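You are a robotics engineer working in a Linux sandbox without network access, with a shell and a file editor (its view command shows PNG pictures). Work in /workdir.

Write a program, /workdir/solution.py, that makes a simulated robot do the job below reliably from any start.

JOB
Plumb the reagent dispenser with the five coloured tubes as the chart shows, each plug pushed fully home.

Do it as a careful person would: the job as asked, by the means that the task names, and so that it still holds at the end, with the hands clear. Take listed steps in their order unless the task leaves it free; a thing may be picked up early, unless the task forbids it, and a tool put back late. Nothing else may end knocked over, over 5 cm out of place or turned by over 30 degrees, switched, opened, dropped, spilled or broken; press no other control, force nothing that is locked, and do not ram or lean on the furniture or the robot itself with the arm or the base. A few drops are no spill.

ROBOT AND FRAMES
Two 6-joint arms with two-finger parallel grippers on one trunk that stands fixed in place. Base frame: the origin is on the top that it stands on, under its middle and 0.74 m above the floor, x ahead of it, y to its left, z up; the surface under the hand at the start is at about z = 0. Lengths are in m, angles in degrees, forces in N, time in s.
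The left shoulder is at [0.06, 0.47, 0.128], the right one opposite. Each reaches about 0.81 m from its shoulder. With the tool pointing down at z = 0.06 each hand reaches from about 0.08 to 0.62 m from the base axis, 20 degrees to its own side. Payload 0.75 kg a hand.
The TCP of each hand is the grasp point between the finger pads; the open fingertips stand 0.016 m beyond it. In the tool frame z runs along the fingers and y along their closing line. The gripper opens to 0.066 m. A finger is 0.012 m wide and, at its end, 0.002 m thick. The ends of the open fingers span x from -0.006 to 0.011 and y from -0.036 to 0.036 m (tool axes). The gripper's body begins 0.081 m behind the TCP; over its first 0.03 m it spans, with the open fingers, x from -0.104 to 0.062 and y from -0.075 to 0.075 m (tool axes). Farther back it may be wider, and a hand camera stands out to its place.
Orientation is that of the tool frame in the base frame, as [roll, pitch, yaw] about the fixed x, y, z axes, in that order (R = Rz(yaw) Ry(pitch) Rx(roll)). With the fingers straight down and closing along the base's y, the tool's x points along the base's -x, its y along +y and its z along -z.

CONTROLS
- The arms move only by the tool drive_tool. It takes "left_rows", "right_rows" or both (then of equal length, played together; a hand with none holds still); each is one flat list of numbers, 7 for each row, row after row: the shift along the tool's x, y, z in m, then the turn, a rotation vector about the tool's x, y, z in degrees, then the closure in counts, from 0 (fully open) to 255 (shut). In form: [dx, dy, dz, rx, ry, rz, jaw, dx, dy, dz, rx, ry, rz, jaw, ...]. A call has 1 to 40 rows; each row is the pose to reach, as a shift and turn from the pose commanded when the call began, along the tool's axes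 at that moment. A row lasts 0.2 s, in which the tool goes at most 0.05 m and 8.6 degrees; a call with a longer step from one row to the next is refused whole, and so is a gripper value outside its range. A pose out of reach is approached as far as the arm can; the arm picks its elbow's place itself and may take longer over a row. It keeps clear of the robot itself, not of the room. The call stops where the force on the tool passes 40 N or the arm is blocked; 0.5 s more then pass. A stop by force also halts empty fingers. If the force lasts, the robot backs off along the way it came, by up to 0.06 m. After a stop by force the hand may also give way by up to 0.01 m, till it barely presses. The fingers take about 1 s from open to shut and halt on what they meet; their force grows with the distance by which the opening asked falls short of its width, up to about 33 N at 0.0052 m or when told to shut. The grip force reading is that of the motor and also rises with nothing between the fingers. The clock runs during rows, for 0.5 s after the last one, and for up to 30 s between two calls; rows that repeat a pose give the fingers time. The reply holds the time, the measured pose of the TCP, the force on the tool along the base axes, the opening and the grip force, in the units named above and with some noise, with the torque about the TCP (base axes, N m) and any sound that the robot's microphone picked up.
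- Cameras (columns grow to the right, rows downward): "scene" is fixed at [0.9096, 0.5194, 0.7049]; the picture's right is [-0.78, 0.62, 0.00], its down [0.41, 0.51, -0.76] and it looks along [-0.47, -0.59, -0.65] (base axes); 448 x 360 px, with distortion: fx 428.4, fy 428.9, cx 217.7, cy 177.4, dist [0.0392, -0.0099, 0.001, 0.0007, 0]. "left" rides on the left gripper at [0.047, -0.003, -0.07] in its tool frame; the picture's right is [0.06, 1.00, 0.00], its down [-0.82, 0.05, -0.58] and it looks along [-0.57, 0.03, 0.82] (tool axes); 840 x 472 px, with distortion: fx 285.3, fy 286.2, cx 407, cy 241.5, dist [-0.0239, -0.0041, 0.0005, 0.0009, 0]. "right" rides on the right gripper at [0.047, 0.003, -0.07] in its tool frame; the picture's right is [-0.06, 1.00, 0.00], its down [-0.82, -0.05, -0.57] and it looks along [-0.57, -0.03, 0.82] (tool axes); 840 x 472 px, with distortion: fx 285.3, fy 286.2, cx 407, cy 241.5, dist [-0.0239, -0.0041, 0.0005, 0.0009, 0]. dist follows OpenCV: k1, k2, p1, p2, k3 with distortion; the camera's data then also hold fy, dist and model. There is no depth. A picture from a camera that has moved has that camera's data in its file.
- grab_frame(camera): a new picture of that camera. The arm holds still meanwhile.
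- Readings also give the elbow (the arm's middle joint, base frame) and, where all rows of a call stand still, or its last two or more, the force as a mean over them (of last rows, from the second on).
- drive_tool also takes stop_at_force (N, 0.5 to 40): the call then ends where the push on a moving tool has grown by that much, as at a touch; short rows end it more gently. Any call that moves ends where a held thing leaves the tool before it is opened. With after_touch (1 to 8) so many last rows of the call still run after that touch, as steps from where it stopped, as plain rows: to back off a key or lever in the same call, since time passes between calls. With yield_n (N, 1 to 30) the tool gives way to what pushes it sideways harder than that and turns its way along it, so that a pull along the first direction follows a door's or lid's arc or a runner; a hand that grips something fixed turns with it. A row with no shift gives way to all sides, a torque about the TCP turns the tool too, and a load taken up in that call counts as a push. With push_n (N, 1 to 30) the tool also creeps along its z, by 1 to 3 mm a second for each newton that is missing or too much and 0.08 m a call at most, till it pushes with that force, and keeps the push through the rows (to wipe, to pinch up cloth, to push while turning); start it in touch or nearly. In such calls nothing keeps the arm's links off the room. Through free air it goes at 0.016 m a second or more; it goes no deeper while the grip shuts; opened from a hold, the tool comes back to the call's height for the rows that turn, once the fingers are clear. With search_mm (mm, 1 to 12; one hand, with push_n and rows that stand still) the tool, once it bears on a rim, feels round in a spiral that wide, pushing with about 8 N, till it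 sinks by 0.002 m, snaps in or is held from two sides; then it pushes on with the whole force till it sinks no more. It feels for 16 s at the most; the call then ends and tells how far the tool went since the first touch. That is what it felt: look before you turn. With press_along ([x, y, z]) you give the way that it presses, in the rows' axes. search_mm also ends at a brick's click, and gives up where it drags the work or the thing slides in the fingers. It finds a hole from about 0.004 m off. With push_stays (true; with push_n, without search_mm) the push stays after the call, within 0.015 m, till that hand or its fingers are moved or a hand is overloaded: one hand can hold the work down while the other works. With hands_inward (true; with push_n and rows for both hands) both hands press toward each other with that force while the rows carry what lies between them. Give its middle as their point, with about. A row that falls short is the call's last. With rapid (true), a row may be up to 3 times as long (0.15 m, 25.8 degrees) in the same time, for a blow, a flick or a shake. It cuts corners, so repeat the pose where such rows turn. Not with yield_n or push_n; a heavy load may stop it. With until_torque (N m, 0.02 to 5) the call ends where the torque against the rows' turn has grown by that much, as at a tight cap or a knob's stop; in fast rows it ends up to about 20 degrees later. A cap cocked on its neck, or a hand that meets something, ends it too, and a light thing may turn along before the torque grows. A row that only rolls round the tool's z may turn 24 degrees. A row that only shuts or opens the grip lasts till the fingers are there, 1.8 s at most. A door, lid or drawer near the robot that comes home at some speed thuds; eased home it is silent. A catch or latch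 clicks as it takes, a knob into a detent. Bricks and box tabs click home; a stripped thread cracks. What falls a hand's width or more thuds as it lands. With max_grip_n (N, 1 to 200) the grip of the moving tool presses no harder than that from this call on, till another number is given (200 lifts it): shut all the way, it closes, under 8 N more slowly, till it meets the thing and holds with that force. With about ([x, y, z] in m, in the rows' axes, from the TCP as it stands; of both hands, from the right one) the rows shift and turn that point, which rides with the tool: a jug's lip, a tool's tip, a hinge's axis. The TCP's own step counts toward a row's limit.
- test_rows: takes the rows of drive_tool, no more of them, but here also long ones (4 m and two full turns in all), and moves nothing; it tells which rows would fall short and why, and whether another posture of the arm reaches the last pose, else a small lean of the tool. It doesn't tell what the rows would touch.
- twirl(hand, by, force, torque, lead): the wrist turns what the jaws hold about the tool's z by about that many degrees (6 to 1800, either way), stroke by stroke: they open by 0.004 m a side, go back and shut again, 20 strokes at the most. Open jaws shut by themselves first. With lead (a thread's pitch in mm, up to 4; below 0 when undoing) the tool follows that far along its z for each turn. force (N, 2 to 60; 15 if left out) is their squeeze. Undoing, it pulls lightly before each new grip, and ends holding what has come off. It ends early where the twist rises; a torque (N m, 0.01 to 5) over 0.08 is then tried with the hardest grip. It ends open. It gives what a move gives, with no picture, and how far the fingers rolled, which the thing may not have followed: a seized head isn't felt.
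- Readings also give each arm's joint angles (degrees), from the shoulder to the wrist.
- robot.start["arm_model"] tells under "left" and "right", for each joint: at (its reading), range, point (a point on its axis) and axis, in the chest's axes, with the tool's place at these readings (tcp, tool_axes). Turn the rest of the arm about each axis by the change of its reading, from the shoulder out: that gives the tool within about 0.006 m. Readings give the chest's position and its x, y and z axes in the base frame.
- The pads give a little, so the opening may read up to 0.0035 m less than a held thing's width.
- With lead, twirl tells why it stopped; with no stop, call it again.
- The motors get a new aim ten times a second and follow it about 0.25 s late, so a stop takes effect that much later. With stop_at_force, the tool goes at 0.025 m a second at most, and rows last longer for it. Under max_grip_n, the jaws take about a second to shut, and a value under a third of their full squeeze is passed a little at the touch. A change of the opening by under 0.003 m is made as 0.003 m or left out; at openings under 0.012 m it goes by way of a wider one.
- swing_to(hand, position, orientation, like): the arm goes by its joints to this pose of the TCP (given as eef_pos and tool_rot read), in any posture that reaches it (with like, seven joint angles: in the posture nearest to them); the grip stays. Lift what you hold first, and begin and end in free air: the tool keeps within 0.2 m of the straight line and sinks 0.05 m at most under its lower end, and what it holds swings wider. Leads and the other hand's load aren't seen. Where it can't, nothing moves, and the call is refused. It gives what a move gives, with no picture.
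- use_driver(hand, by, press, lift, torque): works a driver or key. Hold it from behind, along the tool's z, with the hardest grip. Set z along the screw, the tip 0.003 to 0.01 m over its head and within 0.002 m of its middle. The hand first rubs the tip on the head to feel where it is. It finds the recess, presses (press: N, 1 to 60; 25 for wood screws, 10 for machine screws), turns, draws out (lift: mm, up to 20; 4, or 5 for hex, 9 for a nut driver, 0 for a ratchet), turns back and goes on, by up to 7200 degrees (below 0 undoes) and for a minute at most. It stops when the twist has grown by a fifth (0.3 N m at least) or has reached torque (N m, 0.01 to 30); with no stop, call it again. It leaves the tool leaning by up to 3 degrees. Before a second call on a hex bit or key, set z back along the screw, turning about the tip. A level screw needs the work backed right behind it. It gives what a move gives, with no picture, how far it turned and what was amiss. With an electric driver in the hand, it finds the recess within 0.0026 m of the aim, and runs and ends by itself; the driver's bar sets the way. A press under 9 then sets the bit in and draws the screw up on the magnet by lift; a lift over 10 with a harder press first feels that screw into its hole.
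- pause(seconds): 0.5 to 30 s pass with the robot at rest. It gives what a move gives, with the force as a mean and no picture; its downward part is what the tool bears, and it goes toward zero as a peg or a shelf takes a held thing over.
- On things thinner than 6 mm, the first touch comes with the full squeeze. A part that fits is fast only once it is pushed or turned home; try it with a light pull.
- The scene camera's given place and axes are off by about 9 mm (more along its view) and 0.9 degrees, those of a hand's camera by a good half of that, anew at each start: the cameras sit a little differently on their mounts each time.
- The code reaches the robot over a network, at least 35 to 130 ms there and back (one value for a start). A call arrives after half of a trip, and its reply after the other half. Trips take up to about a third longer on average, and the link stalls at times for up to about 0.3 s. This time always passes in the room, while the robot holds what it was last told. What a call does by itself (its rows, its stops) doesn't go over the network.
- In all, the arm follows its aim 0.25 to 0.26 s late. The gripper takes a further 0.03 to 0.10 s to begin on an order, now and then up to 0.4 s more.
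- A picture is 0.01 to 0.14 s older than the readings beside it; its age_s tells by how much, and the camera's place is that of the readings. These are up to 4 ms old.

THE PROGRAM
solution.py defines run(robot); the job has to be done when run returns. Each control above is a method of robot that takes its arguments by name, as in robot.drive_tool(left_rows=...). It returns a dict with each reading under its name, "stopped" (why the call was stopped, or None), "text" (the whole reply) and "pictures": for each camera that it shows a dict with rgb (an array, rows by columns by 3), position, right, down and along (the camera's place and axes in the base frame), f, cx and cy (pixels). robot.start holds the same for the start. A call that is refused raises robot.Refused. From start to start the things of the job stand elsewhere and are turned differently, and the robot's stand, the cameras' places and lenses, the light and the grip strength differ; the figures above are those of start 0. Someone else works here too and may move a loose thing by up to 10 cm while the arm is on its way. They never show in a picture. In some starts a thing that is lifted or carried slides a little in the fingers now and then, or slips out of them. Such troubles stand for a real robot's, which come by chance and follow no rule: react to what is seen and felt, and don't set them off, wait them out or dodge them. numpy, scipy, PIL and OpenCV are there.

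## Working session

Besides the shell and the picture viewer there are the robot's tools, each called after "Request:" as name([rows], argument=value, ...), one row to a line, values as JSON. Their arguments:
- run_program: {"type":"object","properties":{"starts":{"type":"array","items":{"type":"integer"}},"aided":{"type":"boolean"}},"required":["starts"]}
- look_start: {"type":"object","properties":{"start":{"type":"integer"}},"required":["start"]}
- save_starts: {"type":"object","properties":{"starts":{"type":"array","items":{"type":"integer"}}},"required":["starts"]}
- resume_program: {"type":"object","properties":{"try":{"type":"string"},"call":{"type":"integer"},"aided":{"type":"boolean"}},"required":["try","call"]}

Start 0 reads:
time: 0.0
left_eef_pos: [0.3402, 0.0968, 0.2598]
left_tool_rot: [179.0, -0.8, 179.8]
left_wrist_force: [0.0, 0.4, -0.6]
left_moment: [-0.03, 0.0, 0.0]
left_width: 0.066
left_finger_force: 0.2
left_joint angles: [53.1, 25.8, 0.0, 47.4, 0.0, 108.2, 52.8]
left_elbow: [0.1699, 0.3229, 0.3717]
right_eef_pos: [0.3144, -0.1592, 0.2347]
right_tool_rot: [-179.0, -0.8, -179.6]
right_wrist_force: [-0.6, 0.0, 0.3]
right_moment: [0.05, 0.01, -0.01]
right_width: 0.066
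right_finger_force: 0.1
right_joint angles: [50.7, 9.2, 0.0, 77.0, 0.1, 95.1, 50.3]
right_elbow: [0.1279, -0.387, 0.4152]
chest position: [0.0001, -0.0, 0.1279]
chest axes: [[1.0, 0.0, 0.0], [0.0, 1.0, 0.0], [0.0, 0.0, 1.0]]
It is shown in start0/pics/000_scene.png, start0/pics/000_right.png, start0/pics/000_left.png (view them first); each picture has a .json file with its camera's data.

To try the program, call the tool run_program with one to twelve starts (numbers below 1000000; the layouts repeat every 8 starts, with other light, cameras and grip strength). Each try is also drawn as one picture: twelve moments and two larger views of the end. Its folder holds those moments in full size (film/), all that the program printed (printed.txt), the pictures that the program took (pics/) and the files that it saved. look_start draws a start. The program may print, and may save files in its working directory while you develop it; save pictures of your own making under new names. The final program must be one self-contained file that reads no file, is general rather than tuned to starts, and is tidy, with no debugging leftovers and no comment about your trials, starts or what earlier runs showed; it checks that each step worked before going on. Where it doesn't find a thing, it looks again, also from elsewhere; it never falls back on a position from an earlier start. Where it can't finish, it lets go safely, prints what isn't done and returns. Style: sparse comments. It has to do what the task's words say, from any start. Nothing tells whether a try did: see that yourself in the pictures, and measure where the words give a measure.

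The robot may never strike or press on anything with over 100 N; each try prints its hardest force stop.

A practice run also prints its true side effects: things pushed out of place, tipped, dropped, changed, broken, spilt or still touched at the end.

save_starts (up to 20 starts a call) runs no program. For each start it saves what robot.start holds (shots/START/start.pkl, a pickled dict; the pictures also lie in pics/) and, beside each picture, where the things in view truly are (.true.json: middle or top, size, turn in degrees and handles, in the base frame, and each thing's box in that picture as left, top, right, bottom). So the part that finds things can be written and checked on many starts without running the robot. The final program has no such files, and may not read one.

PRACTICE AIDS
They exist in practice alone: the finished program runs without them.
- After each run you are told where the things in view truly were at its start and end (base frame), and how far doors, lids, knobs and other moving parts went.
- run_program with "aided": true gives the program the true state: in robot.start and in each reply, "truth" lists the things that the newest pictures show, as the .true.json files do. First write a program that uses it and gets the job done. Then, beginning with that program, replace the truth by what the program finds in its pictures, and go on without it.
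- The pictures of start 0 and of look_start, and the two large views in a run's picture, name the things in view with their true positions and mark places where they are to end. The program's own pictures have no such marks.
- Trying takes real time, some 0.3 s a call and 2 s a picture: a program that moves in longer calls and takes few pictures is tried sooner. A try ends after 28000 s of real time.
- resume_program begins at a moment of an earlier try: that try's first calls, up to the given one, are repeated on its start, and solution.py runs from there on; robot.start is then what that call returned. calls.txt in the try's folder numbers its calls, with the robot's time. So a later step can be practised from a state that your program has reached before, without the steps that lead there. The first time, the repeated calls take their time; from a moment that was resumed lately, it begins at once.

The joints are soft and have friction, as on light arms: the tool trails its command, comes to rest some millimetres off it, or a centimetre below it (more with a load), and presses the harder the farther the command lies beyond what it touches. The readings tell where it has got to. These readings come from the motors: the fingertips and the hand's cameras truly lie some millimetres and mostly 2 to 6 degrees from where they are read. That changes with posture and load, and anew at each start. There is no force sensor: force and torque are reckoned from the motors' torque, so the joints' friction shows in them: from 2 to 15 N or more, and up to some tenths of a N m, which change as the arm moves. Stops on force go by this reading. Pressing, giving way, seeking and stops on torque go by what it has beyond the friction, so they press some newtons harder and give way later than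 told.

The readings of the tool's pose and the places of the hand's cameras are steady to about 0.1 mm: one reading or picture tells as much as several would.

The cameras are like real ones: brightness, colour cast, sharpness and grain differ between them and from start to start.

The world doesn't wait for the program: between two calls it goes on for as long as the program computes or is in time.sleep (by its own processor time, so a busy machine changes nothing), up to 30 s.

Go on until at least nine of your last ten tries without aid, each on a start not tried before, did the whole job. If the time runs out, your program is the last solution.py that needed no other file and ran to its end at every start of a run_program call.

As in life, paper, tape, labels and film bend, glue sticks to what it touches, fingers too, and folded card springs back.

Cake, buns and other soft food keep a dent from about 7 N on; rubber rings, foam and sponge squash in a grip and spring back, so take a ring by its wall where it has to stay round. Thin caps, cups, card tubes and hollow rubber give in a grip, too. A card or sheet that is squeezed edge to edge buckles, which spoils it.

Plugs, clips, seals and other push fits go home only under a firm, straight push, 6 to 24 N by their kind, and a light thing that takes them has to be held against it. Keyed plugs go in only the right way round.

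```bash
cd /workdir; ls -laR . | head -50; nproc; free -g; python3 -c "import cv2, numpy, scipy; print(cv2.__version__, numpy.__version__, scipy.__version__)"; python3 --version
```

```text
.:
total 16
drwxr-xr-x  4 agent agent 4096 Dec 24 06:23 .
drwxr-xr-x 22 root  root  4096 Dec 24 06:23 ..
drwxr-xr-x  2 agent agent 4096 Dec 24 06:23 pics
drwxr-xr-x  3 agent agent 4096 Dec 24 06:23 start0

./pics:
total 8
drwxr-xr-x 2 agent agent 4096 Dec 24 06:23 .
drwxr-xr-x 4 agent agent 4096 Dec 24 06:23 ..

./start0:
total 12
drwxr-xr-x 3 agent agent 4096 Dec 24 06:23 .
drwxr-xr-x 4 agent agent 4096 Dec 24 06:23 ..
drwxr-xr-x 2 agent agent 4096 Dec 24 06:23 pics

./start0/pics:
total 1300
drwxr-xr-x 2 agent agent   4096 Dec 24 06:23 .
drwxr-xr-x 3 agent agent   4096 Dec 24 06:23 ..
-rw-r--r-- 1 agent agent    276 Jan  1  1970 000_left.json
-rw-r--r-- 1 agent agent 477700 Jan  1  1970 000_left.png
-rw-r--r-- 1 agent agent    280 Jan  1  1970 000_right.json
-rw-r--r-- 1 agent agent 546821 Jan  1  1970 000_right.png
-rw-r--r-- 1 agent agent    275 Jan  1  1970 000_scene.json
-rw-r--r-- 1 agent agent 281043 Jan  1  1970 000_scene.png
2
               total        used        free      shared  buff/cache   available
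Mem:               3           0           3           0           0           3
Swap:              0           0           0
4.12.0 2.3.5 1.16.1
Python 3.13.15
```

View /workdir/start0/pics/000_scene.png

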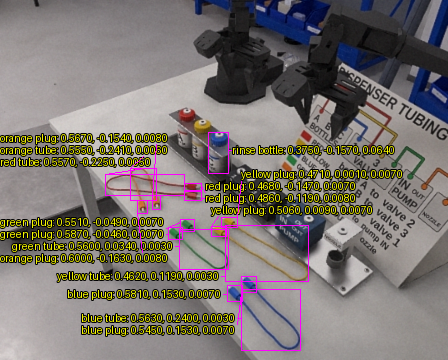

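View /workdir/start0/pics/000_right.png

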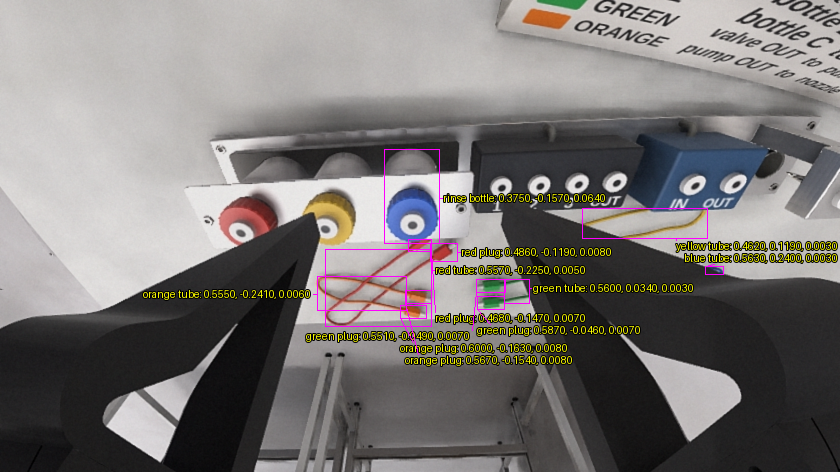

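View /workdir/start0/pics/000_left.png

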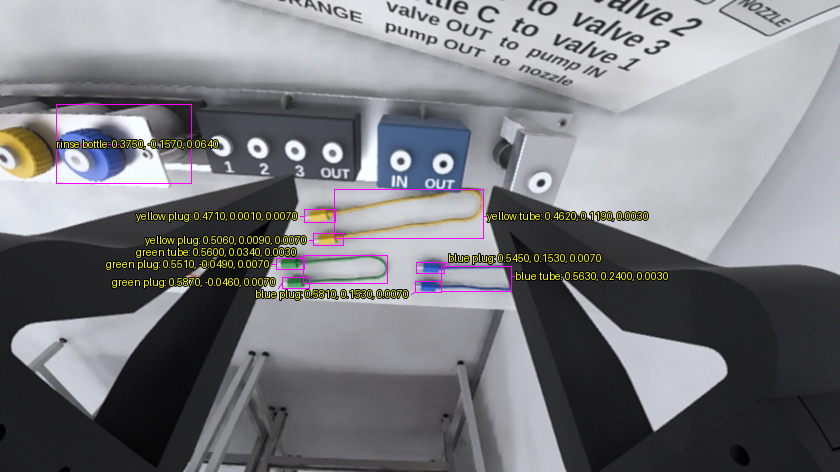

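Request:
save_starts(starts=[0,1,2,3,4,5,6,7,8,9,10,11,12,13,14,15])

```text
shots/0: start.pkl, pics/000_scene.true.json, pics/000_right.true.json, pics/000_left.true.json
shots/1: start.pkl, pics/000_scene.true.json, pics/000_right.true.json, pics/000_left.true.json
shots/2: start.pkl, pics/000_scene.true.json, pics/000_right.true.json, pics/000_left.true.json
shots/3: start.pkl, pics/000_scene.true.json, pics/000_right.true.json, pics/000_left.true.json
shots/4: start.pkl, pics/000_scene.true.json, pics/000_right.true.json, pics/000_left.true.json
shots/5: start.pkl, pics/000_scene.true.json, pics/000_right.true.json, pics/000_left.true.json
shots/6: start.pkl, pics/000_scene.true.json, pics/000_right.true.json, pics/000_left.true.json
shots/7: start.pkl, pics/000_scene.true.json, pics/000_right.true.json, pics/000_left.true.json
shots/8: start.pkl, pics/000_scene.true.json, pics/000_right.true.json, pics/000_left.true.json
shots/9: start.pkl, pics/000_scene.true.json, pics/000_right.true.json, pics/000_left.true.json
shots/10: start.pkl, pics/000_scene.true.json, pics/000_right.true.json, pics/000_left.true.json
shots/11: start.pkl, pics/000_scene.true.json, pics/000_right.true.json, pics/000_left.true.json
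shots/12: start.pkl, pics/000_scene.true.json, pics/000_right.true.json, pics/000_left.true.json
shots/13: start.pkl, pics/000_scene.true.json, pics/000_right.true.json, pics/000_left.true.json
shots/14: start.pkl, pics/000_scene.true.json, pics/000_right.true.json, pics/000_left.true.json
shots/15: start.pkl, pics/000_scene.true.json, pics/000_right.true.json, pics/000_left.true.json
```

```bash
cd /workdir; cat start0/pics/*.json; ls -R shots | head -40; pip list 2>/dev/null
```

```text
{"position": [0.2939, 0.093, 0.3303], "right": [-0.0556, 0.9983, 0.0187], "down": [0.8249, 0.0354, 0.5642], "along": [0.5626, 0.0469, -0.8254], "f": 285.3, "cx": 407.0, "cy": 241.5, "fy": 286.2, "dist": [-0.0239, -0.0041, 0.0005, 0.0009, 0], "model": "radial", "age_s": 0.023}{"position": [0.2672, -0.1563, 0.3051], "right": [0.0532, 0.9984, -0.0183], "down": [0.8258, -0.0337, 0.5629], "along": [0.5614, -0.0451, -0.8263], "f": 285.3, "cx": 407.0, "cy": 241.5, "fy": 286.2, "dist": [-0.0239, -0.0041, 0.0005, 0.0009, 0], "model": "radial", "age_s": 0.029}{"position": [0.9096, 0.5194, 0.7049], "right": [-0.7811, 0.6244, 0.0], "down": [0.4076, 0.5098, -0.7576], "along": [-0.4731, -0.5917, -0.6527], "f": 428.4, "cx": 217.7, "cy": 177.4, "fy": 428.9, "dist": [0.0392, -0.0099, 0.001, 0.0007, 0], "model": "radial", "age_s": 0.023}shots:
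0
1
10
11
12
13
14
15
2
3
4
5
6
7
8
9

shots/0:
pics
start.pkl

shots/0/pics:
000_left.json
000_left.png
000_left.true.json
000_right.json
000_right.png
000_right.true.json
000_scene.json
000_scene.png
000_scene.true.json

shots/1:
pics
start.pkl

shots/1/pics:
000_left.json
000_left.png
```

```bash
cd /workdir; cat shots/0/pics/000_scene.true.json; echo; python3 -c "
import pickle
d=pickle.load(open('shots/0/start.pkl','rb'))
for k,v in d.items():
    if k=='pictures':
        for c,p in v.items():
            print(c,{a:(b if a!='rgb' else b.shape) for a,b in p.items()})
    else: print(k,':',v)
"; python3 -m pip list 2>/dev/null; which gcc g++ cc clang; python3 -c "help('modules')" 2>/dev/null | tail -80
```

```text
{"time_s": 0.0, "things": [{"name": "red tube", "centre": [0.557, -0.225, 0.005], "corners": [[0.48, -0.161, 0.007], [0.607, -0.3, 0.004], [0.631, -0.279, 0.002], [0.497, -0.134, 0.008]], "top_z": 0.013, "box": [105, 174, 184, 195]}, {"name": "red plug", "centre": [0.486, -0.119, 0.008], "size": [0.014, 0.016, 0.04], "yaw": -143.0, "tilt": 90, "foot_top_z": [-0.002, 0.018], "box": [184, 191, 201, 200]}, {"name": "red plug", "centre": [0.468, -0.147, 0.007], "size": [0.014, 0.016, 0.04], "yaw": 143.0, "tilt": 90, "foot_top_z": [0.0, 0.014], "box": [184, 183, 201, 190]}, {"name": "yellow tube", "centre": [0.462, 0.119, 0.003], "corners": [[0.43, 0.202, 0.002], [0.467, 0.019, 0.007], [0.502, 0.027, 0.007], [0.459, 0.206, 0.002]], "top_z": 0.007, "box": [225, 225, 308, 281]}, {"name": "yellow plug", "centre": [0.506, 0.009, 0.007], "size": [0.014, 0.016, 0.04], "yaw": -62.0, "tilt": 90, "foot_top_z": [0.0, 0.014], "box": [211, 226, 226, 236]}, {"name": "yellow plug", "centre": [0.471, 0.001, 0.007], "size": [0.014, 0.016, 0.04], "yaw": -86.0, "tilt": 90, "foot_top_z":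 [0.0, 0.014], "box": [221, 217, 237, 227]}, {"name": "blue tube", "centre": [0.563, 0.24, 0.003], "corners": [[0.548, 0.291, 0.002], [0.545, 0.172, 0.007], [0.581, 0.172, 0.007], [0.578, 0.292, 0.002]], "top_z": 0.007, "box": [241, 289, 300, 350]}, {"name": "blue plug", "centre": [0.581, 0.153, 0.007], "size": [0.014, 0.016, 0.04], "yaw": -86.0, "tilt": 90, "foot_top_z": [0.0, 0.014], "box": [227, 285, 242, 301]}, {"name": "blue plug", "centre": [0.545, 0.153, 0.007], "size": [0.014, 0.016, 0.04], "yaw": -86.0, "tilt": 90, "foot_top_z": [0.0, 0.014], "box": [241, 276, 256, 292]}, {"name": "green tube", "centre": [0.56, 0.034, 0.003], "corners": [[0.541, 0.084, 0.002], [0.549, -0.03, 0.007], [0.585, -0.027, 0.007], [0.568, 0.086, 0.002]], "top_z": 0.007, "box": [179, 229, 228, 269]}, {"name": "green plug", "centre": [0.587, -0.046, 0.007], "size": [0.014, 0.016, 0.04], "yaw": -82.0, "tilt": 90, "foot_top_z": [0.0, 0.014], "box": [168, 227, 182, 239]}, {"name": "green plug", "centre": [0.551, -0.049, 0.007], "size": [0.014, 0.016, 0.04], "yaw": -72.0, "tilt": 90, "foot_top_z": [0.0, 0.014], "box": [180, 219, 194, 231]}, {"name": "orange tube", "centre": [0.555, -0.241, 0.006], "corners": [[0.527, -0.289, 0.003], [0.551, -0.297, 0.002], [0.593, -0.181, 0.008], [0.559, -0.171, 0.008]], "top_z": 0.009, "box": [130, 168, 156, 200]}, {"name": "orange plug", "centre": [0.6, -0.163, 0.008], "size": [0.014, 0.016, 0.04], "yaw": 154.0, "tilt": 89, "foot_top_z": [-0.001, 0.016], "box": [137, 200, 147, 213]}, {"name": "orange plug", "centre": [0.567, -0.154, 0.008], "size": [0.014, 0.016, 0.04], "yaw": 157.0, "tilt": 90, "foot_top_z": [-0.002, 0.018], "box": [152, 195, 160, 209]}, {"name": "rinse bottle", "centre": [0.375, -0.157, 0.064], "size": [0.056, 0.056, 0.111], "yaw": 90.0,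 "tilt": 0, "foot_top_z": [0.008, 0.119], "box": [208, 132, 228, 173]}]}
stopped : None
text : time: 0.0
left_eef_pos: [0.3402, 0.0968, 0.2598]
left_tool_rot: [179.0, -0.8, 179.8]
left_wrist_force: [0.0, 0.4, -0.6]
left_moment: [-0.03, 0.0, 0.0]
left_width: 0.066
left_finger_force: 0.2
left_joint angles: [53.1, 25.8, 0.0, 47.4, 0.0, 108.2, 52.8]
left_elbow: [0.1699, 0.3229, 0.3717]
right_eef_pos: [0.3144, -0.1592, 0.2347]
right_tool_rot: [-179.0, -0.8, -179.6]
right_wrist_force: [-0.6, 0.0, 0.3]
right_moment: [0.05, 0.01, -0.01]
right_width: 0.066
right_finger_force: 0.1
right_joint angles: [50.7, 9.2, 0.0, 77.0, 0.1, 95.1, 50.3]
right_elbow: [0.1279, -0.387, 0.4152]
chest position: [0.0001, -0.0, 0.1279]
chest axes: [[1.0, 0.0, 0.0], [0.0, 1.0, 0.0], [0.0, 0.0, 1.0]]
time : 0.0
left_eef_pos : [0.3402, 0.0968, 0.2598]
left_tool_rot : [179.0, -0.8, 179.8]
left_wrist_force : [0.0, 0.4, -0.6]
left_moment : [-0.03, 0.0, 0.0]
left_width : 0.066
left_finger_force : 0.2
left_joint angles : [53.1, 25.8, 0.0, 47.4, 0.0, 108.2, 52.8]
left_elbow : [0.1699, 0.3229, 0.3717]
right_eef_pos : [0.3144, -0.1592, 0.2347]
right_tool_rot : [-179.0, -0.8, -179.6]
right_wrist_force : [-0.6, 0.0, 0.3]
right_moment : [0.05, 0.01, -0.01]
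right_width : 0.066
right_finger_force : 0.1
right_joint angles : [50.7, 9.2, 0.0, 77.0, 0.1, 95.1, 50.3]
right_elbow : [0.1279, -0.387, 0.4152]
chest position : [0.0001, -0.0, 0.1279]
chest axes : [[1.0, 0.0, 0.0], [0.0, 1.0, 0.0], [0.0, 0.0, 1.0]]
scene {'position': array([0.9096, 0.5194, 0.7049]), 'right': array([-0.7811,  0.6244,  0.    ]), 'down': array([ 0.4076,  0.5098, -0.7576]), 'along': array([-0.4731, -0.5917, -0.6527]), 'f': 428.4, 'cx': 217.7, 'cy': 177.4, 'fy': 428.9, 'dist': array([ 0.0392, -0.0099,  0.001 ,  0.0007,  0.    ]), 'model': 'radial', 'age_s': 0.023, 'rgb': (360, 448, 3)}
right {'position': array([ 0.2672, -0.1563,  0.3051]), 'right': array([ 0.0532,  0.9984, -0.0183]), 'down': array([ 0.8258, -0.0337,  0.5629]), 'along': array([ 0.5614, -0.0451, -0.8263]), 'f': 285.3, 'cx': 407.0, 'cy': 241.5, 'fy': 286.2, 'dist': array([-0.0239, -0.0041,  0.0005,  0.0009,  0.    ]), 'model': 'radial', 'age_s': 0.029, 'rgb': (472, 840, 3)}
left {'position': array([0.2939, 0.093 , 0.3303]), 'right': array([-0.0556,  0.9983,  0.0187]), 'down': array([0.8249, 0.0354, 0.5642]), 'along': array([ 0.5626,  0.0469, -0.8254]), 'f': 285.3, 'cx': 407.0, 'cy': 241.5, 'fy': 286.2, 'dist': array([-0.0239, -0.0041,  0.0005,  0.0009,  0.    ]), 'model': 'radial', 'age_s': 0.023, 'rgb': (472, 840, 3)}
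arm_model : {'left': {'at': [53.1, 25.76, 0.0, 47.35, 0.01, 108.21, 52.82], 'range': [[-175.0, 175.0], [-104.0, 70.0], [0.0, 0.0], [2.0, 178.0], [-175.0, 175.0], [-105.0, 126.0], [-175.0, 175.0]], 'point': [[0.06, 0.47, -0.048], [0.06, 0.47, 0.0], [0.06, 0.47, 0.0], [0.1705, 0.3228, 0.2443], [0.2854, 0.1698, 0.3024], [0.3429, 0.0933, 0.3315], [0.3414, 0.0952, 0.2267]], 'axis': [[0.0, 0.0, -1.0], [0.7997, 0.6004, 0.0], [0.0, 0.0, 0.0], [0.7997, 0.6004, 0.0], [-0.5745, 0.7652, -0.2904], [0.7997, 0.6004, -0.0002], [0.014, -0.0183, 0.9997]], 'slides': [False, False, False, False, False, False, False], 'tcp': [0.3401, 0.0969, 0.1318], 'tool_axes': [[-0.9999, 0.0041, 0.0133], [0.0043, 0.9998, 0.0183], [-0.0132, 0.0183, -0.9997]]}, 'right': {'at': [50.68, 9.22, 0.0, 77.0, 0.05, 95.09, 50.26], 'range': [[-175.0, 175.0], [-104.0, 70.0], [0.0, 0.0], [2.0, 178.0], [-175.0, 175.0], [-105.0, 126.0], [-175.0, 175.0]], 'point': [[0.06, -0.47, -0.048], [0.06, -0.47, 0.0], [0.06, -0.47, 0.0], [0.1277, -0.3873, 0.2866], [0.2542, -0.2329, 0.2998], [0.3174, -0.1557, 0.3064], [0.3158, -0.1575, 0.2016]], 'axis': [[0.0, 0.0, 1.0], [-0.7737, 0.6336, 0.0], [0.0, 0.0, 0.0], [-0.7737, 0.6336, 0.0], [0.6322, 0.772, 0.0658], [-0.7737, 0.6335, 0.001], [-0.0153, -0.0171, -0.9997]], 'slides': [False, False, False, False, False, False, False], 'tcp': [0.3144, -0.1591, 0.1067], 'tool_axes': [[-0.9999, -0.0065, 0.0146], [-0.0067, 0.9998, -0.017], [-0.0145, -0.0171, -0.9997]]}}
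__future__          _string             fileinput           resource
__hello__           _strptime           fnmatch             rlcompleter
__phello__          _struct             fractions           robot_link
_abc                _suggestions        fsspec              runpy
_aix_support        _symtable           ftplib              sched
_android_support    _sysconfig          functools           scipy
_apple_support      _sysconfigdata__linux_x86_64-linux-gnu gc                  secrets
_ast                _testbuffer         genericpath         select
_asyncio            _testcapi           getopt              selectors
_bisect             _testclinic         getpass             shelve
_blake2             _testclinic_limited gettext             shlex
_bz2                _testexternalinspection glfw                shutil
_codecs             _testimportmultiple glob                signal
_codecs_cn          _testinternalcapi   graphlib            site
_codecs_hk          _testlimitedcapi    grp                 smtplib
_codecs_iso2022     _testmultiphase     gzip                socket
_codecs_jp          _testsinglephase    hashlib             socketserver
_codecs_kr          _thread             heapq               sqlite3
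_codecs_tw          _threading_local    hmac                sre_compile
_collections        _tokenize           html                sre_constants
_collections_abc    _tracemalloc        http                sre_parse
_colorize           _typing             idlelib             ssl
_compat_pickle      _uuid               imaplib             stat
_compression        _warnings           importlib           statistics
_contextvars        _weakref            importlib_resources string
_csv                _weakrefset         inspect             stringprep
_ctypes             _xxtestfuzz         io                  struct
_ctypes_test        _zoneinfo           ipaddress           subprocess
_curses             abc                 itertools           symtable
_curses_panel       absl                json                sys
_datetime           antigravity         keyword             sysconfig
_dbm                argparse            linecache           syslog
_decimal            array               locale              tabnanny
_elementtree        ast                 logging             tarfile
_functools          asyncio             lzma                tempfile
_gdbm               atexit              mailbox             termios
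_hashlib            base64              marshal             test
_heapq              bdb                 math                textwrap
_imp                binascii            mimetypes           this
_interpchannels     bisect              mmap                threading
_interpqueues       builtins            modulefinder        time
_interpreters       bz2                 mujoco              timeit
_io                 cProfile            multiprocessing     tkinter
_ios_support        calendar            netrc               token
_json               cmath               ntpath              tokenize
_locale             cmd                 nturl2path          tomllib
_lsprof             code                numbers             trace
_lzma               codecs              numpy               traceback
_markupbase         codeop              opcode              tracemalloc
_md5                collections         operator            tty
_multibytecodec     colorsys            optparse            turtle
_multiprocessing    compileall          os                  turtledemo
_opcode             concurrent          pathlib             types
_opcode_metadata    configparser        pdb                 typing
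_operator           contextlib          pickle              typing_extensions
_osx_support        contextvars         pickletools         unicodedata
_pickle             copy                pkgutil             unittest
_posixshmem         copyreg             platform            urllib
_posixsubprocess    csv                 plistlib            uuid
_py_abc             ctypes              poplib              venv
_pydatetime         curses              posix               warnings
_pydecimal          cv2                 posixpath           wave
_pyio               dataclasses         pprint              weakref
_pylong             datetime            profile             webbrowser
_pyrepl             dbm                 pstats              wsgiref
_queue              decimal             pty                 xml
_random             difflib             pwd                 xmlrpc
_sha1               dis                 py_compile          xxlimited
_sha2               doctest             pyclbr              xxlimited_35
_sha3               email               pydoc               xxsubtype
_signal             encodings           pydoc_data          zipapp
_sitebuiltins       ensurepip           pyexpat             zipfile
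_socket             enum                queue               zipimport
_sqlite3            errno               quopri              zipp
_sre                etils               random              zlib
_ssl                faulthandler        re                  zoneinfo

Enter any module name to get more help.  Or, type "modules spam" to search
for modules whose name or summary contain the string "spam".
which: no gcc in (/usr/local/sbin:/usr/local/bin:/usr/sbin:/usr/bin:/sbin:/bin)
which: no g++ in (/usr/local/sbin:/usr/local/bin:/usr/sbin:/usr/bin:/sbin:/bin)
which: no cc in (/usr/local/sbin:/usr/local/bin:/usr/sbin:/usr/bin:/sbin:/bin)
which: no clang in (/usr/local/sbin:/usr/local/bin:/usr/sbin:/usr/bin:/sbin:/bin)
```

```bash
cd /workdir; mkdir -p tmp; python3 -c "
import cv2, numpy as np
for g in range(2):
    ims=[cv2.resize(cv2.imread(f'shots/{i}/pics/000_scene.png'),None,fx=2,fy=2,interpolation=cv2.INTER_CUBIC) for i in range(4*g,4*g+4)]
    cv2.imwrite(f'tmp/scene{g}.png',np.vstack([np.hstack(ims[:2]),np.hstack(ims[2:])]))
"
```

```text
(no output)
```

View /workdir/tmp/scene0.png

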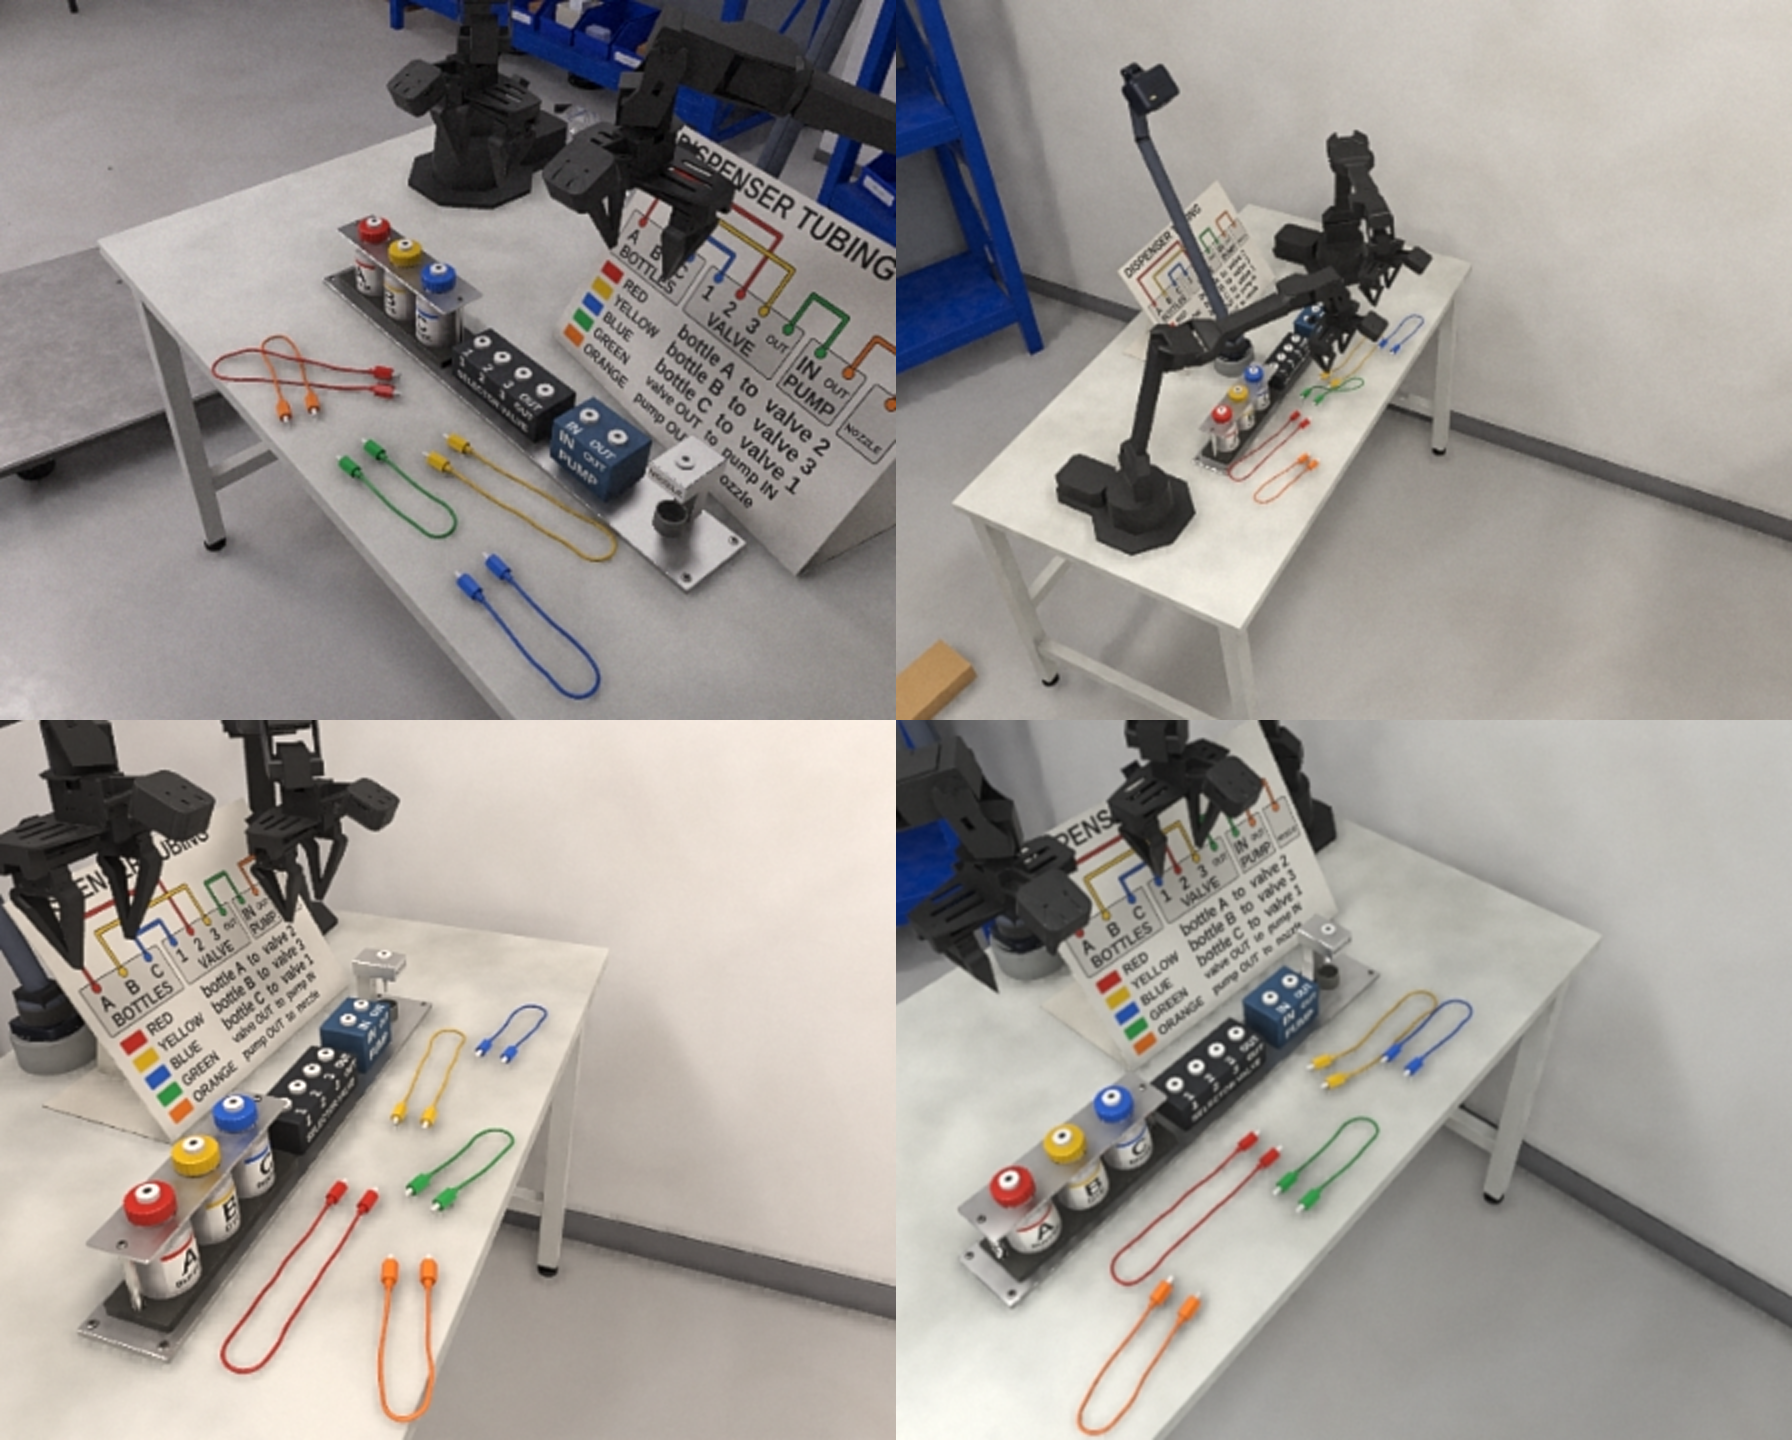

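View /workdir/tmp/scene1.png

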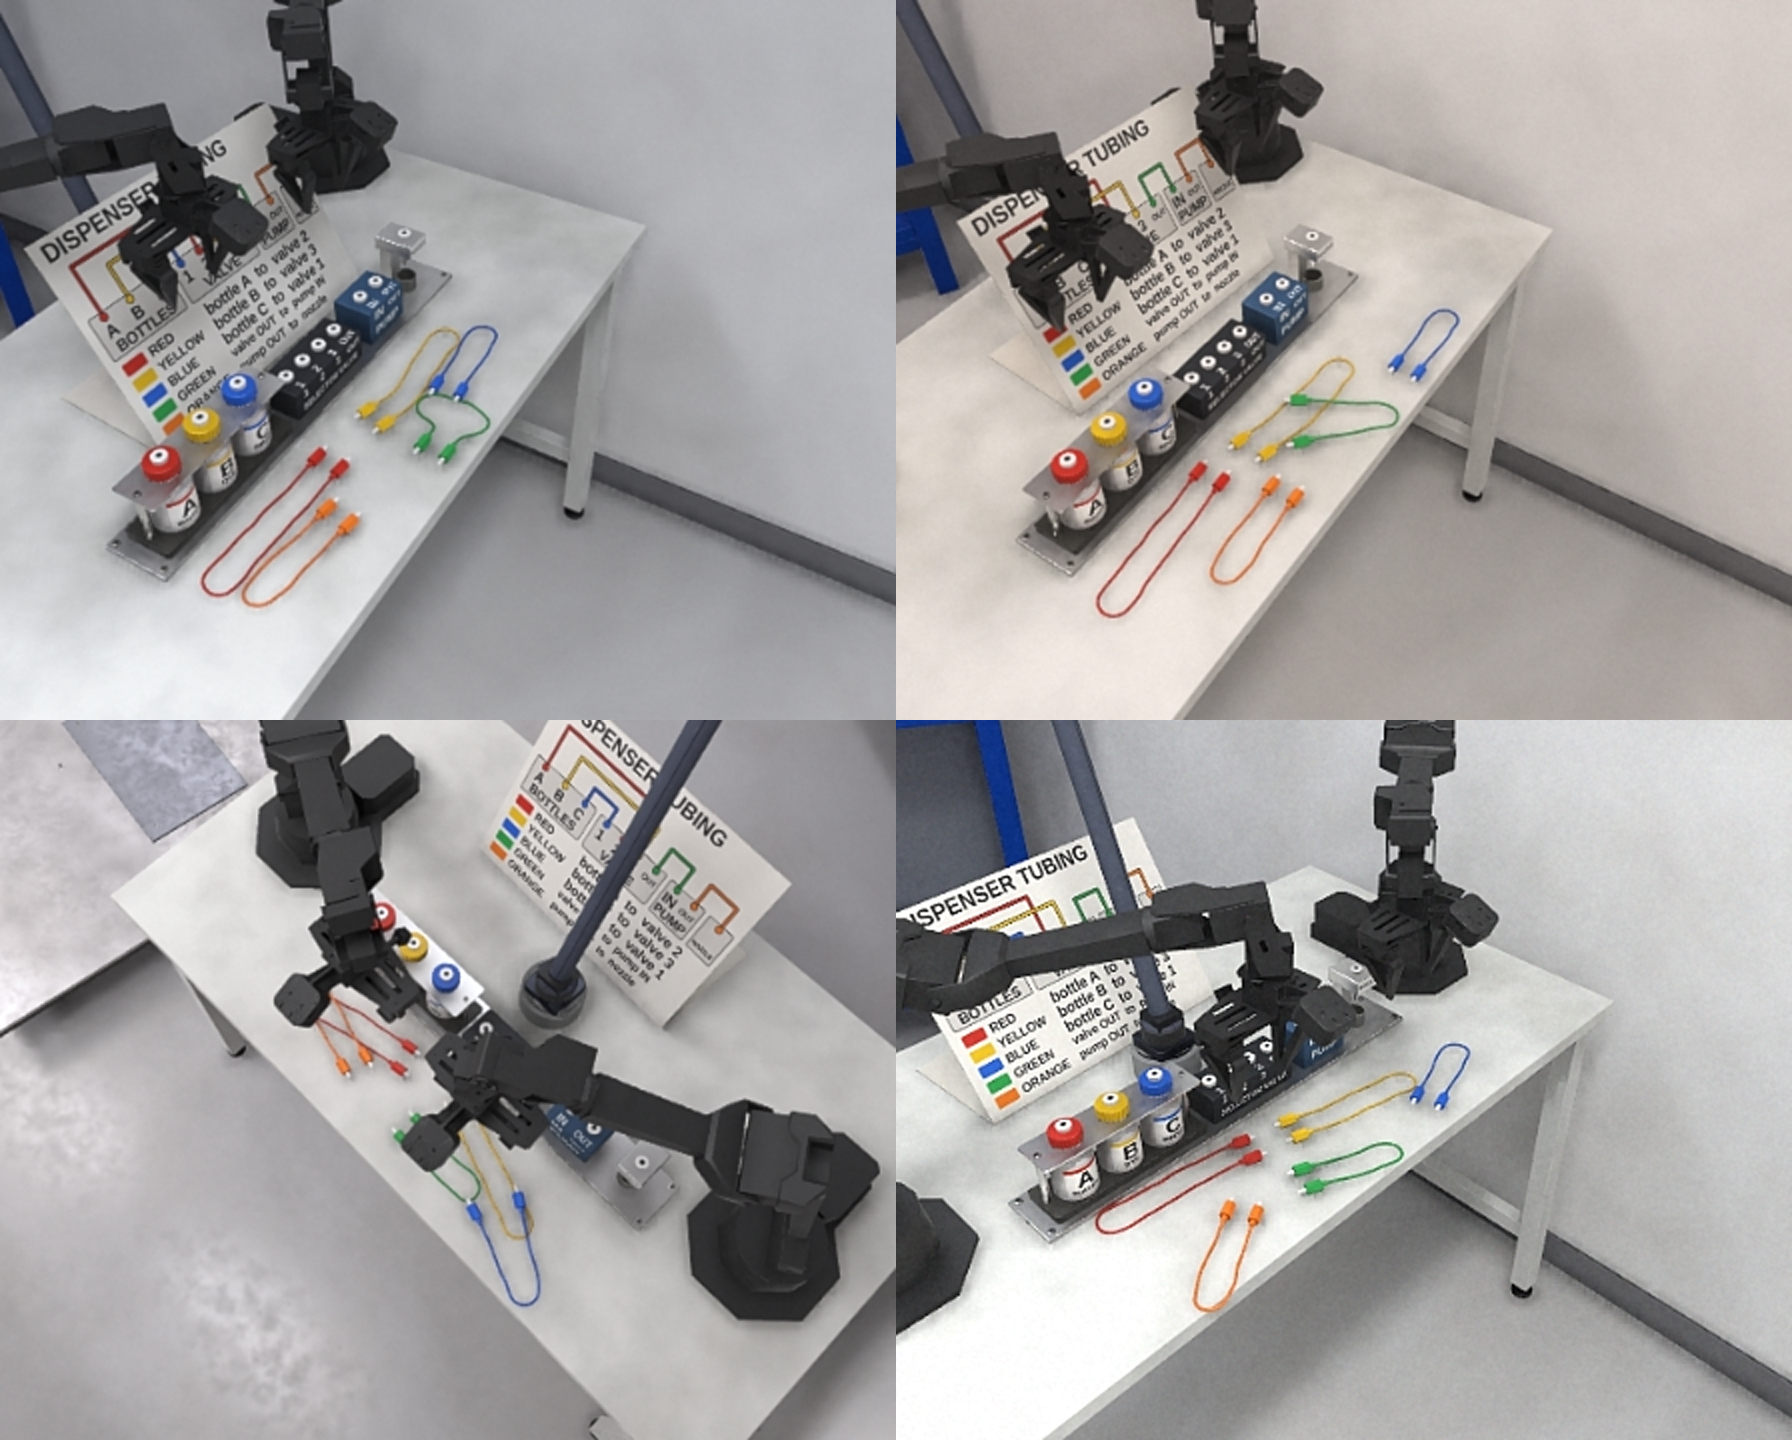

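```bash
cd /workdir; python3 -c "
import pickle, json, numpy as np
for i in range(16):
    d=pickle.load(open(f'shots/{i}/start.pkl','rb'))
    print('---',i, 'L',d['left_eef_pos'],d['left_tool_rot'],'R',d['right_eef_pos'],d['right_tool_rot'], 'chest',d['chest position'])
    print('  sh',d['arm_model']['left']['point'][1],d['arm_model']['right']['point'][1],'scene',d['pictures']['scene']['position'],d['pictures']['scene']['f'],d['pictures']['scene']['rgb'].shape,'hand f',d['pictures']['left']['f'],d['pictures']['right']['f'],d['pictures']['left']['cx'],d['pictures']['left']['cy'],d['pictures']['left']['rgb'].shape)
    T={}
    for c in ('scene','left','right'):
        for t in json.load(open(f'shots/{i}/pics/000_{c}.true.json'))['things']:
            T[(t['name'],tuple(t['centre']))]=t
    if i<10:
      print('  ','; '.join(f\"{k[0][:-5] if 'plug' in k[0] else k[0]} {k[1]} {t.get('yaw')}\" for k,t in sorted(T.items()) if 'tube' not in k[0]))
"
```

```text
--- 0 L [0.3402, 0.0968, 0.2598] [179.0, -0.8, 179.8] R [0.3144, -0.1592, 0.2347] [-179.0, -0.8, -179.6] chest [0.0001, -0.0, 0.1279]
  sh [0.06, 0.47, 0.0] [0.06, -0.47, 0.0] scene [0.9096 0.5194 0.7049] 428.4 (360, 448, 3) hand f 285.3 285.3 407.0 241.5 (472, 840, 3)
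   blue (0.545, 0.153, 0.007) -86.0; blue (0.581, 0.153, 0.007) -86.0; green (0.551, -0.049, 0.007) -72.0; green (0.587, -0.046, 0.007) -82.0; orange (0.567, -0.154, 0.008) 157.0; orange (0.6, -0.163, 0.008) 154.0; red (0.468, -0.147, 0.007) 143.0; red (0.486, -0.119, 0.008) -143.0; rinse bottle (0.375, -0.157, 0.064) 90.0; yellow (0.471, 0.001, 0.007) -86.0; yellow (0.506, 0.009, 0.007) -62.0
--- 1 L [0.3264, 0.1343, 0.2344] [179.1, -0.8, 179.7] R [0.3324, -0.1141, 0.2339] [-179.1, -0.7, -179.5] chest [-0.0, 0.0, 0.1281]
  sh [0.06, 0.47, 0.0] [0.06, -0.47, 0.0] scene [ 1.0103 -1.4275  1.5713] 483.7 (360, 448, 3) hand f 285.3 285.3 407.0 241.5 (472, 840, 3)
   blue (0.298, 0.207, 0.007) -144.0; blue (0.333, 0.202, 0.007) -93.0; green (0.207, -0.025, 0.007) -123.0; green (0.243, -0.032, 0.007) -37.0; orange (0.296, -0.204, 0.007) -120.0; orange (0.322, -0.211, 0.007) -96.0; red (0.219, -0.098, 0.007) -13.0; red (0.25, -0.11, 0.007) -16.0; rinse bottle (0.125, -0.107, 0.064) 90.0; yellow (0.219, 0.048, 0.007) -128.0; yellow (0.252, 0.033, 0.007) -48.0
--- 2 L [0.3426, 0.0853, 0.2334] [179.0, -0.8, 179.8] R [0.2989, -0.1897, 0.2963] [-179.3, -0.7, -179.7] chest [-0.0001, 0.0001, 0.1281]
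  sh [0.06, 0.47, 0.0] [0.06, -0.47, 0.0] scene [ 0.7764 -0.6989  0.5867] 412.8 (360, 448, 3) hand f 285.3 285.3 407.0 241.5 (472, 840, 3)
   blue (0.526, 0.191, 0.007) -94.0; blue (0.562, 0.186, 0.007) -94.0; green (0.54, -0.093, 0.007) -98.0; green (0.574, -0.105, 0.007) -107.0; orange (0.559, -0.214, 0.007) -66.0; orange (0.593, -0.202, 0.007) -63.0; red (0.465, -0.13, 0.007) -81.0; red (0.501, -0.132, 0.007) -81.0; tubing chart (0.171, 0.101, 0.133) 86.0; yellow (0.475, 0.018, 0.007) -93.0; yellow (0.51, 0.022, 0.007) -68.0
--- 3 L [0.28, 0.0717, 0.2668] [178.9, -0.6, 179.6] R [0.3112, -0.1681, 0.2841] [-179.2, -0.7, -179.6] chest [-0.0001, -0.0001, 0.1282]
  sh [0.06, 0.47, 0.0] [0.06, -0.47, 0.0] scene [ 0.9246 -0.4592  0.8421] 422.2 (360, 448, 3) hand f 285.3 285.3 407.0 241.5 (472, 840, 3)
   blue (0.523, 0.17, 0.007) -88.0; blue (0.559, 0.169, 0.007) -88.0; green (0.546, -0.07, 0.007) -81.0; green (0.582, -0.072, 0.007) -90.0; orange (0.532, -0.256, 0.007) -77.0; orange (0.567, -0.25, 0.007) -74.0; red (0.472, -0.053, 0.007) -81.0; red (0.508, -0.055, 0.007) -81.0; tubing chart (0.188, 0.148, 0.133) 89.0; yellow (0.461, 0.099, 0.007) -173.0; yellow (0.494, 0.086, 0.007) -153.0
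--- 4 L [0.338, 0.1009, 0.2332] [178.9, -0.8, 179.6] R [0.3222, -0.1426, 0.2345] [-179.0, -0.8, -179.6] chest [-0.0, 0.0002, 0.1279]
  sh [0.06, 0.47, 0.0] [0.06, -0.47, 0.0] scene [ 1.0065 -0.7631  0.9202] 483.7 (360, 448, 3) hand f 285.3 285.3 407.0 241.5 (472, 840, 3)
   blue (0.524, 0.058, 0.007) -81.0; blue (0.56, 0.062, 0.007) -80.0; green (0.564, -0.044, 0.007) -174.0; green (0.6, -0.044, 0.007) -91.0; orange (0.519, -0.191, 0.007) -94.0; orange (0.555, -0.197, 0.007) -93.0; red (0.461, -0.13, 0.007) -78.0; red (0.497, -0.131, 0.007) -85.0; rinse bottle (0.375, -0.157, 0.064) 90.0; yellow (0.468, -0.031, 0.007) -122.0; yellow (0.503, -0.041, 0.007) -94.0
--- 5 L [0.3241, 0.1416, 0.2788] [179.0, -0.8, 179.7] R [0.3073, -0.1726, 0.2347] [-179.1, -0.9, -179.7] chest [-0.0, 0.0001, 0.1281]
  sh [0.06, 0.47, 0.0] [0.06, -0.47, 0.0] scene [ 1.0078 -0.7146  0.99  ] 483.7 (360, 448, 3) hand f 285.3 285.3 407.0 241.5 (472, 840, 3)
   blue (0.569, 0.146, 0.007) -83.0; blue (0.605, 0.148, 0.007) -84.0; green (0.49, 0.011, 0.007) 52.0; green (0.535, -0.049, 0.007) -123.0; orange (0.544, -0.129, 0.007) -85.0; orange (0.58, -0.127, 0.007) -82.0; red (0.451, -0.161, 0.007) -74.0; red (0.487, -0.159, 0.007) -74.0; rinse bottle (0.375, -0.157, 0.064) 90.0; yellow (0.465, -0.093, 0.007) -97.0; yellow (0.508, -0.09, 0.007) -127.0
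--- 6 L [0.272, 0.1001, 0.2871] [178.9, -0.6, 179.8] R [0.2695, -0.1023, 0.2836] [-178.9, -0.6, -179.6] chest [-0.0, -0.0001, 0.1281]
  sh [0.06, 0.47, 0.0] [0.06, -0.47, 0.0] scene [0.5318 0.2803 1.3365] 461.9 (360, 448, 3) hand f 285.3 285.3 407.0 241.5 (472, 840, 3)
   blue (0.262, 0.185, 0.011) 168.0; blue (0.32, 0.152, 0.007) -105.0; green (0.285, -0.001, 0.007) -91.0; green (0.32, 0.001, 0.007) -132.0; orange (0.272, -0.128, 0.007) 77.0; orange (0.307, -0.14, 0.007) 83.0; red (0.213, -0.093, 0.007) -87.0; red (0.249, -0.079, 0.007) -96.0; rinse bottle (0.125, -0.107, 0.064) 90.0; yellow (0.209, 0.033, 0.007) -129.0; yellow (0.242, 0.024, 0.007) -66.0
--- 7 L [0.32, 0.1494, 0.2347] [179.1, -0.8, 179.7] R [0.3322, -0.1138, 0.2341] [-179.2, -0.7, -179.5] chest [0.0, 0.0001, 0.128]
  sh [0.06, 0.47, 0.0] [0.06, -0.47, 0.0] scene [ 0.9465 -0.646   0.8774] 483.7 (360, 448, 3) hand f 285.3 285.3 407.0 241.5 (472, 840, 3)
   blue (0.31, 0.202, 0.007) -65.0; blue (0.344, 0.215, 0.007) -66.0; green (0.299, -0.019, 0.007) -99.0; green (0.333, -0.032, 0.007) -108.0; orange (0.285, -0.133, 0.007) -55.0; orange (0.316, -0.114, 0.007) -50.0; red (0.204, -0.037, 0.007) -100.0; red (0.239, -0.047, 0.007) -106.0; rinse bottle (0.125, -0.107, 0.064) 90.0; yellow (0.217, 0.033, 0.007) -108.0; yellow (0.252, 0.024, 0.007) -100.0
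--- 8 L [0.3317, 0.1221, 0.2347] [179.1, -0.7, 179.7] R [0.3076, -0.1722, 0.2351] [-179.1, -0.8, -179.7] chest [-0.0, 0.0001, 0.1282]
  sh [0.06, 0.47, 0.0] [0.06, -0.47, 0.0] scene [0.9914 0.4725 0.685 ] 421.3 (360, 448, 3) hand f 285.3 285.3 407.0 241.5 (472, 840, 3)
   blue (0.545, 0.153, 0.007) -86.0; blue (0.581, 0.153, 0.007) -86.0; green (0.551, -0.049, 0.007) -72.0; green (0.587, -0.046, 0.007) -82.0; orange (0.566, -0.154, 0.008) 158.0; orange (0.6, -0.163, 0.008) 153.0; red (0.468, -0.147, 0.007) 134.0; red (0.486, -0.119, 0.008) -143.0; rinse bottle (0.375, -0.157, 0.064) 90.0; yellow (0.471, 0.001, 0.007) -86.0; yellow (0.506, 0.009, 0.007) -62.0
--- 9 L [0.3211, 0.1479, 0.281] [179.1, -0.8, 179.7] R [0.2726, -0.0928, 0.2724] [-178.9, -0.7, -179.5] chest [-0.0001, 0.0, 0.1281]
  sh [0.06, 0.47, 0.0] [0.06, -0.47, 0.0] scene [ 0.4673 -0.8357  0.3392] 483.0 (360, 448, 3) hand f 285.3 285.3 407.0 241.5 (472, 840, 3)
   blue (0.298, 0.207, 0.007) -144.0; blue (0.333, 0.202, 0.007) -93.0; green (0.207, -0.025, 0.007) -123.0; green (0.243, -0.032, 0.007) -37.0; orange (0.296, -0.204, 0.007) -120.0; orange (0.322, -0.211, 0.007) -96.0; red (0.219, -0.098, 0.007) -13.0; red (0.25, -0.11, 0.007) -17.0; rinse bottle (0.125, -0.107, 0.064) 90.0; yellow (0.219, 0.048, 0.007) -128.0; yellow (0.252, 0.033, 0.007) -48.0
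--- 10 L [0.2749, 0.0908, 0.2826] [178.9, -0.6, 179.8] R [0.2976, -0.1912, 0.2775] [-179.2, -0.8, -179.7] chest [-0.0002, 0.0, 0.1279]
  sh [0.06, 0.47, 0.0] [0.06, -0.47, 0.0] scene [ 0.8307 -0.4209  0.849 ] 407.0 (360, 448, 3) hand f 285.3 285.3 407.0 241.5 (472, 840, 3)
--- 11 L [0.3276, 0.1327, 0.2772] [179.0, -0.7, 179.7] R [0.3158, -0.1583, 0.2805] [-179.1, -0.8, -179.7] chest [-0.0, 0.0001, 0.1282]
  sh [0.06, 0.47, 0.0] [0.06, -0.47, 0.0] scene [ 0.9175 -0.5445  0.7859] 428.1 (360, 448, 3) hand f 285.3 285.3 407.0 241.5 (472, 840, 3)
--- 12 L [0.3255, 0.1361, 0.2343] [178.9, -0.7, 179.7] R [0.3131, -0.1638, 0.2349] [-179.1, -0.7, -179.6] chest [-0.0, 0.0, 0.128]
  sh [0.06, 0.47, 0.0] [0.06, -0.47, 0.0] scene [ 0.7815 -0.7601  0.3433] 452.6 (360, 448, 3) hand f 285.3 285.3 407.0 241.5 (472, 840, 3)
--- 13 L [0.3359, 0.1073, 0.2338] [179.0, -0.8, 179.6] R [0.3048, -0.1772, 0.2347] [-179.2, -0.8, -179.6] chest [-0.0, 0.0, 0.1278]
  sh [0.06, 0.47, 0.0] [0.06, -0.47, 0.0] scene [0.9807 0.5162 0.5705] 425.7 (360, 448, 3) hand f 285.3 285.3 407.0 241.5 (472, 840, 3)
--- 14 L [0.3313, 0.1244, 0.2541] [179.0, -0.8, 179.8] R [0.3165, -0.1561, 0.2345] [-179.0, -0.7, -179.7] chest [0.0001, 0.0, 0.128]
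  sh [0.06, 0.47, 0.0] [0.06, -0.47, 0.0] scene [ 0.6832 -0.4878  0.7271] 403.4 (360, 448, 3) hand f 285.3 285.3 407.0 241.5 (472, 840, 3)
--- 15 L [0.318, 0.1542, 0.2742] [179.2, -0.6, 179.8] R [0.3327, -0.114, 0.2342] [-179.2, -0.7, -179.6] chest [-0.0, -0.0002, 0.1281]
  sh [0.06, 0.47, 0.0] [0.06, -0.47, 0.0] scene [ 0.7175 -0.6884  1.0191] 483.7 (360, 448, 3) hand f 285.3 285.3 407.0 241.5 (472, 840, 3)
```

```bash
cd /workdir; python3 -c "
import cv2, numpy as np
rows=[np.hstack([cv2.imread(f'shots/{i}/pics/000_{c}.png') for c in ('right','left')]) for i in (1,2,6,7)]
cv2.imwrite('tmp/h.png',np.vstack(rows))
"
```

```text
(no output)
```

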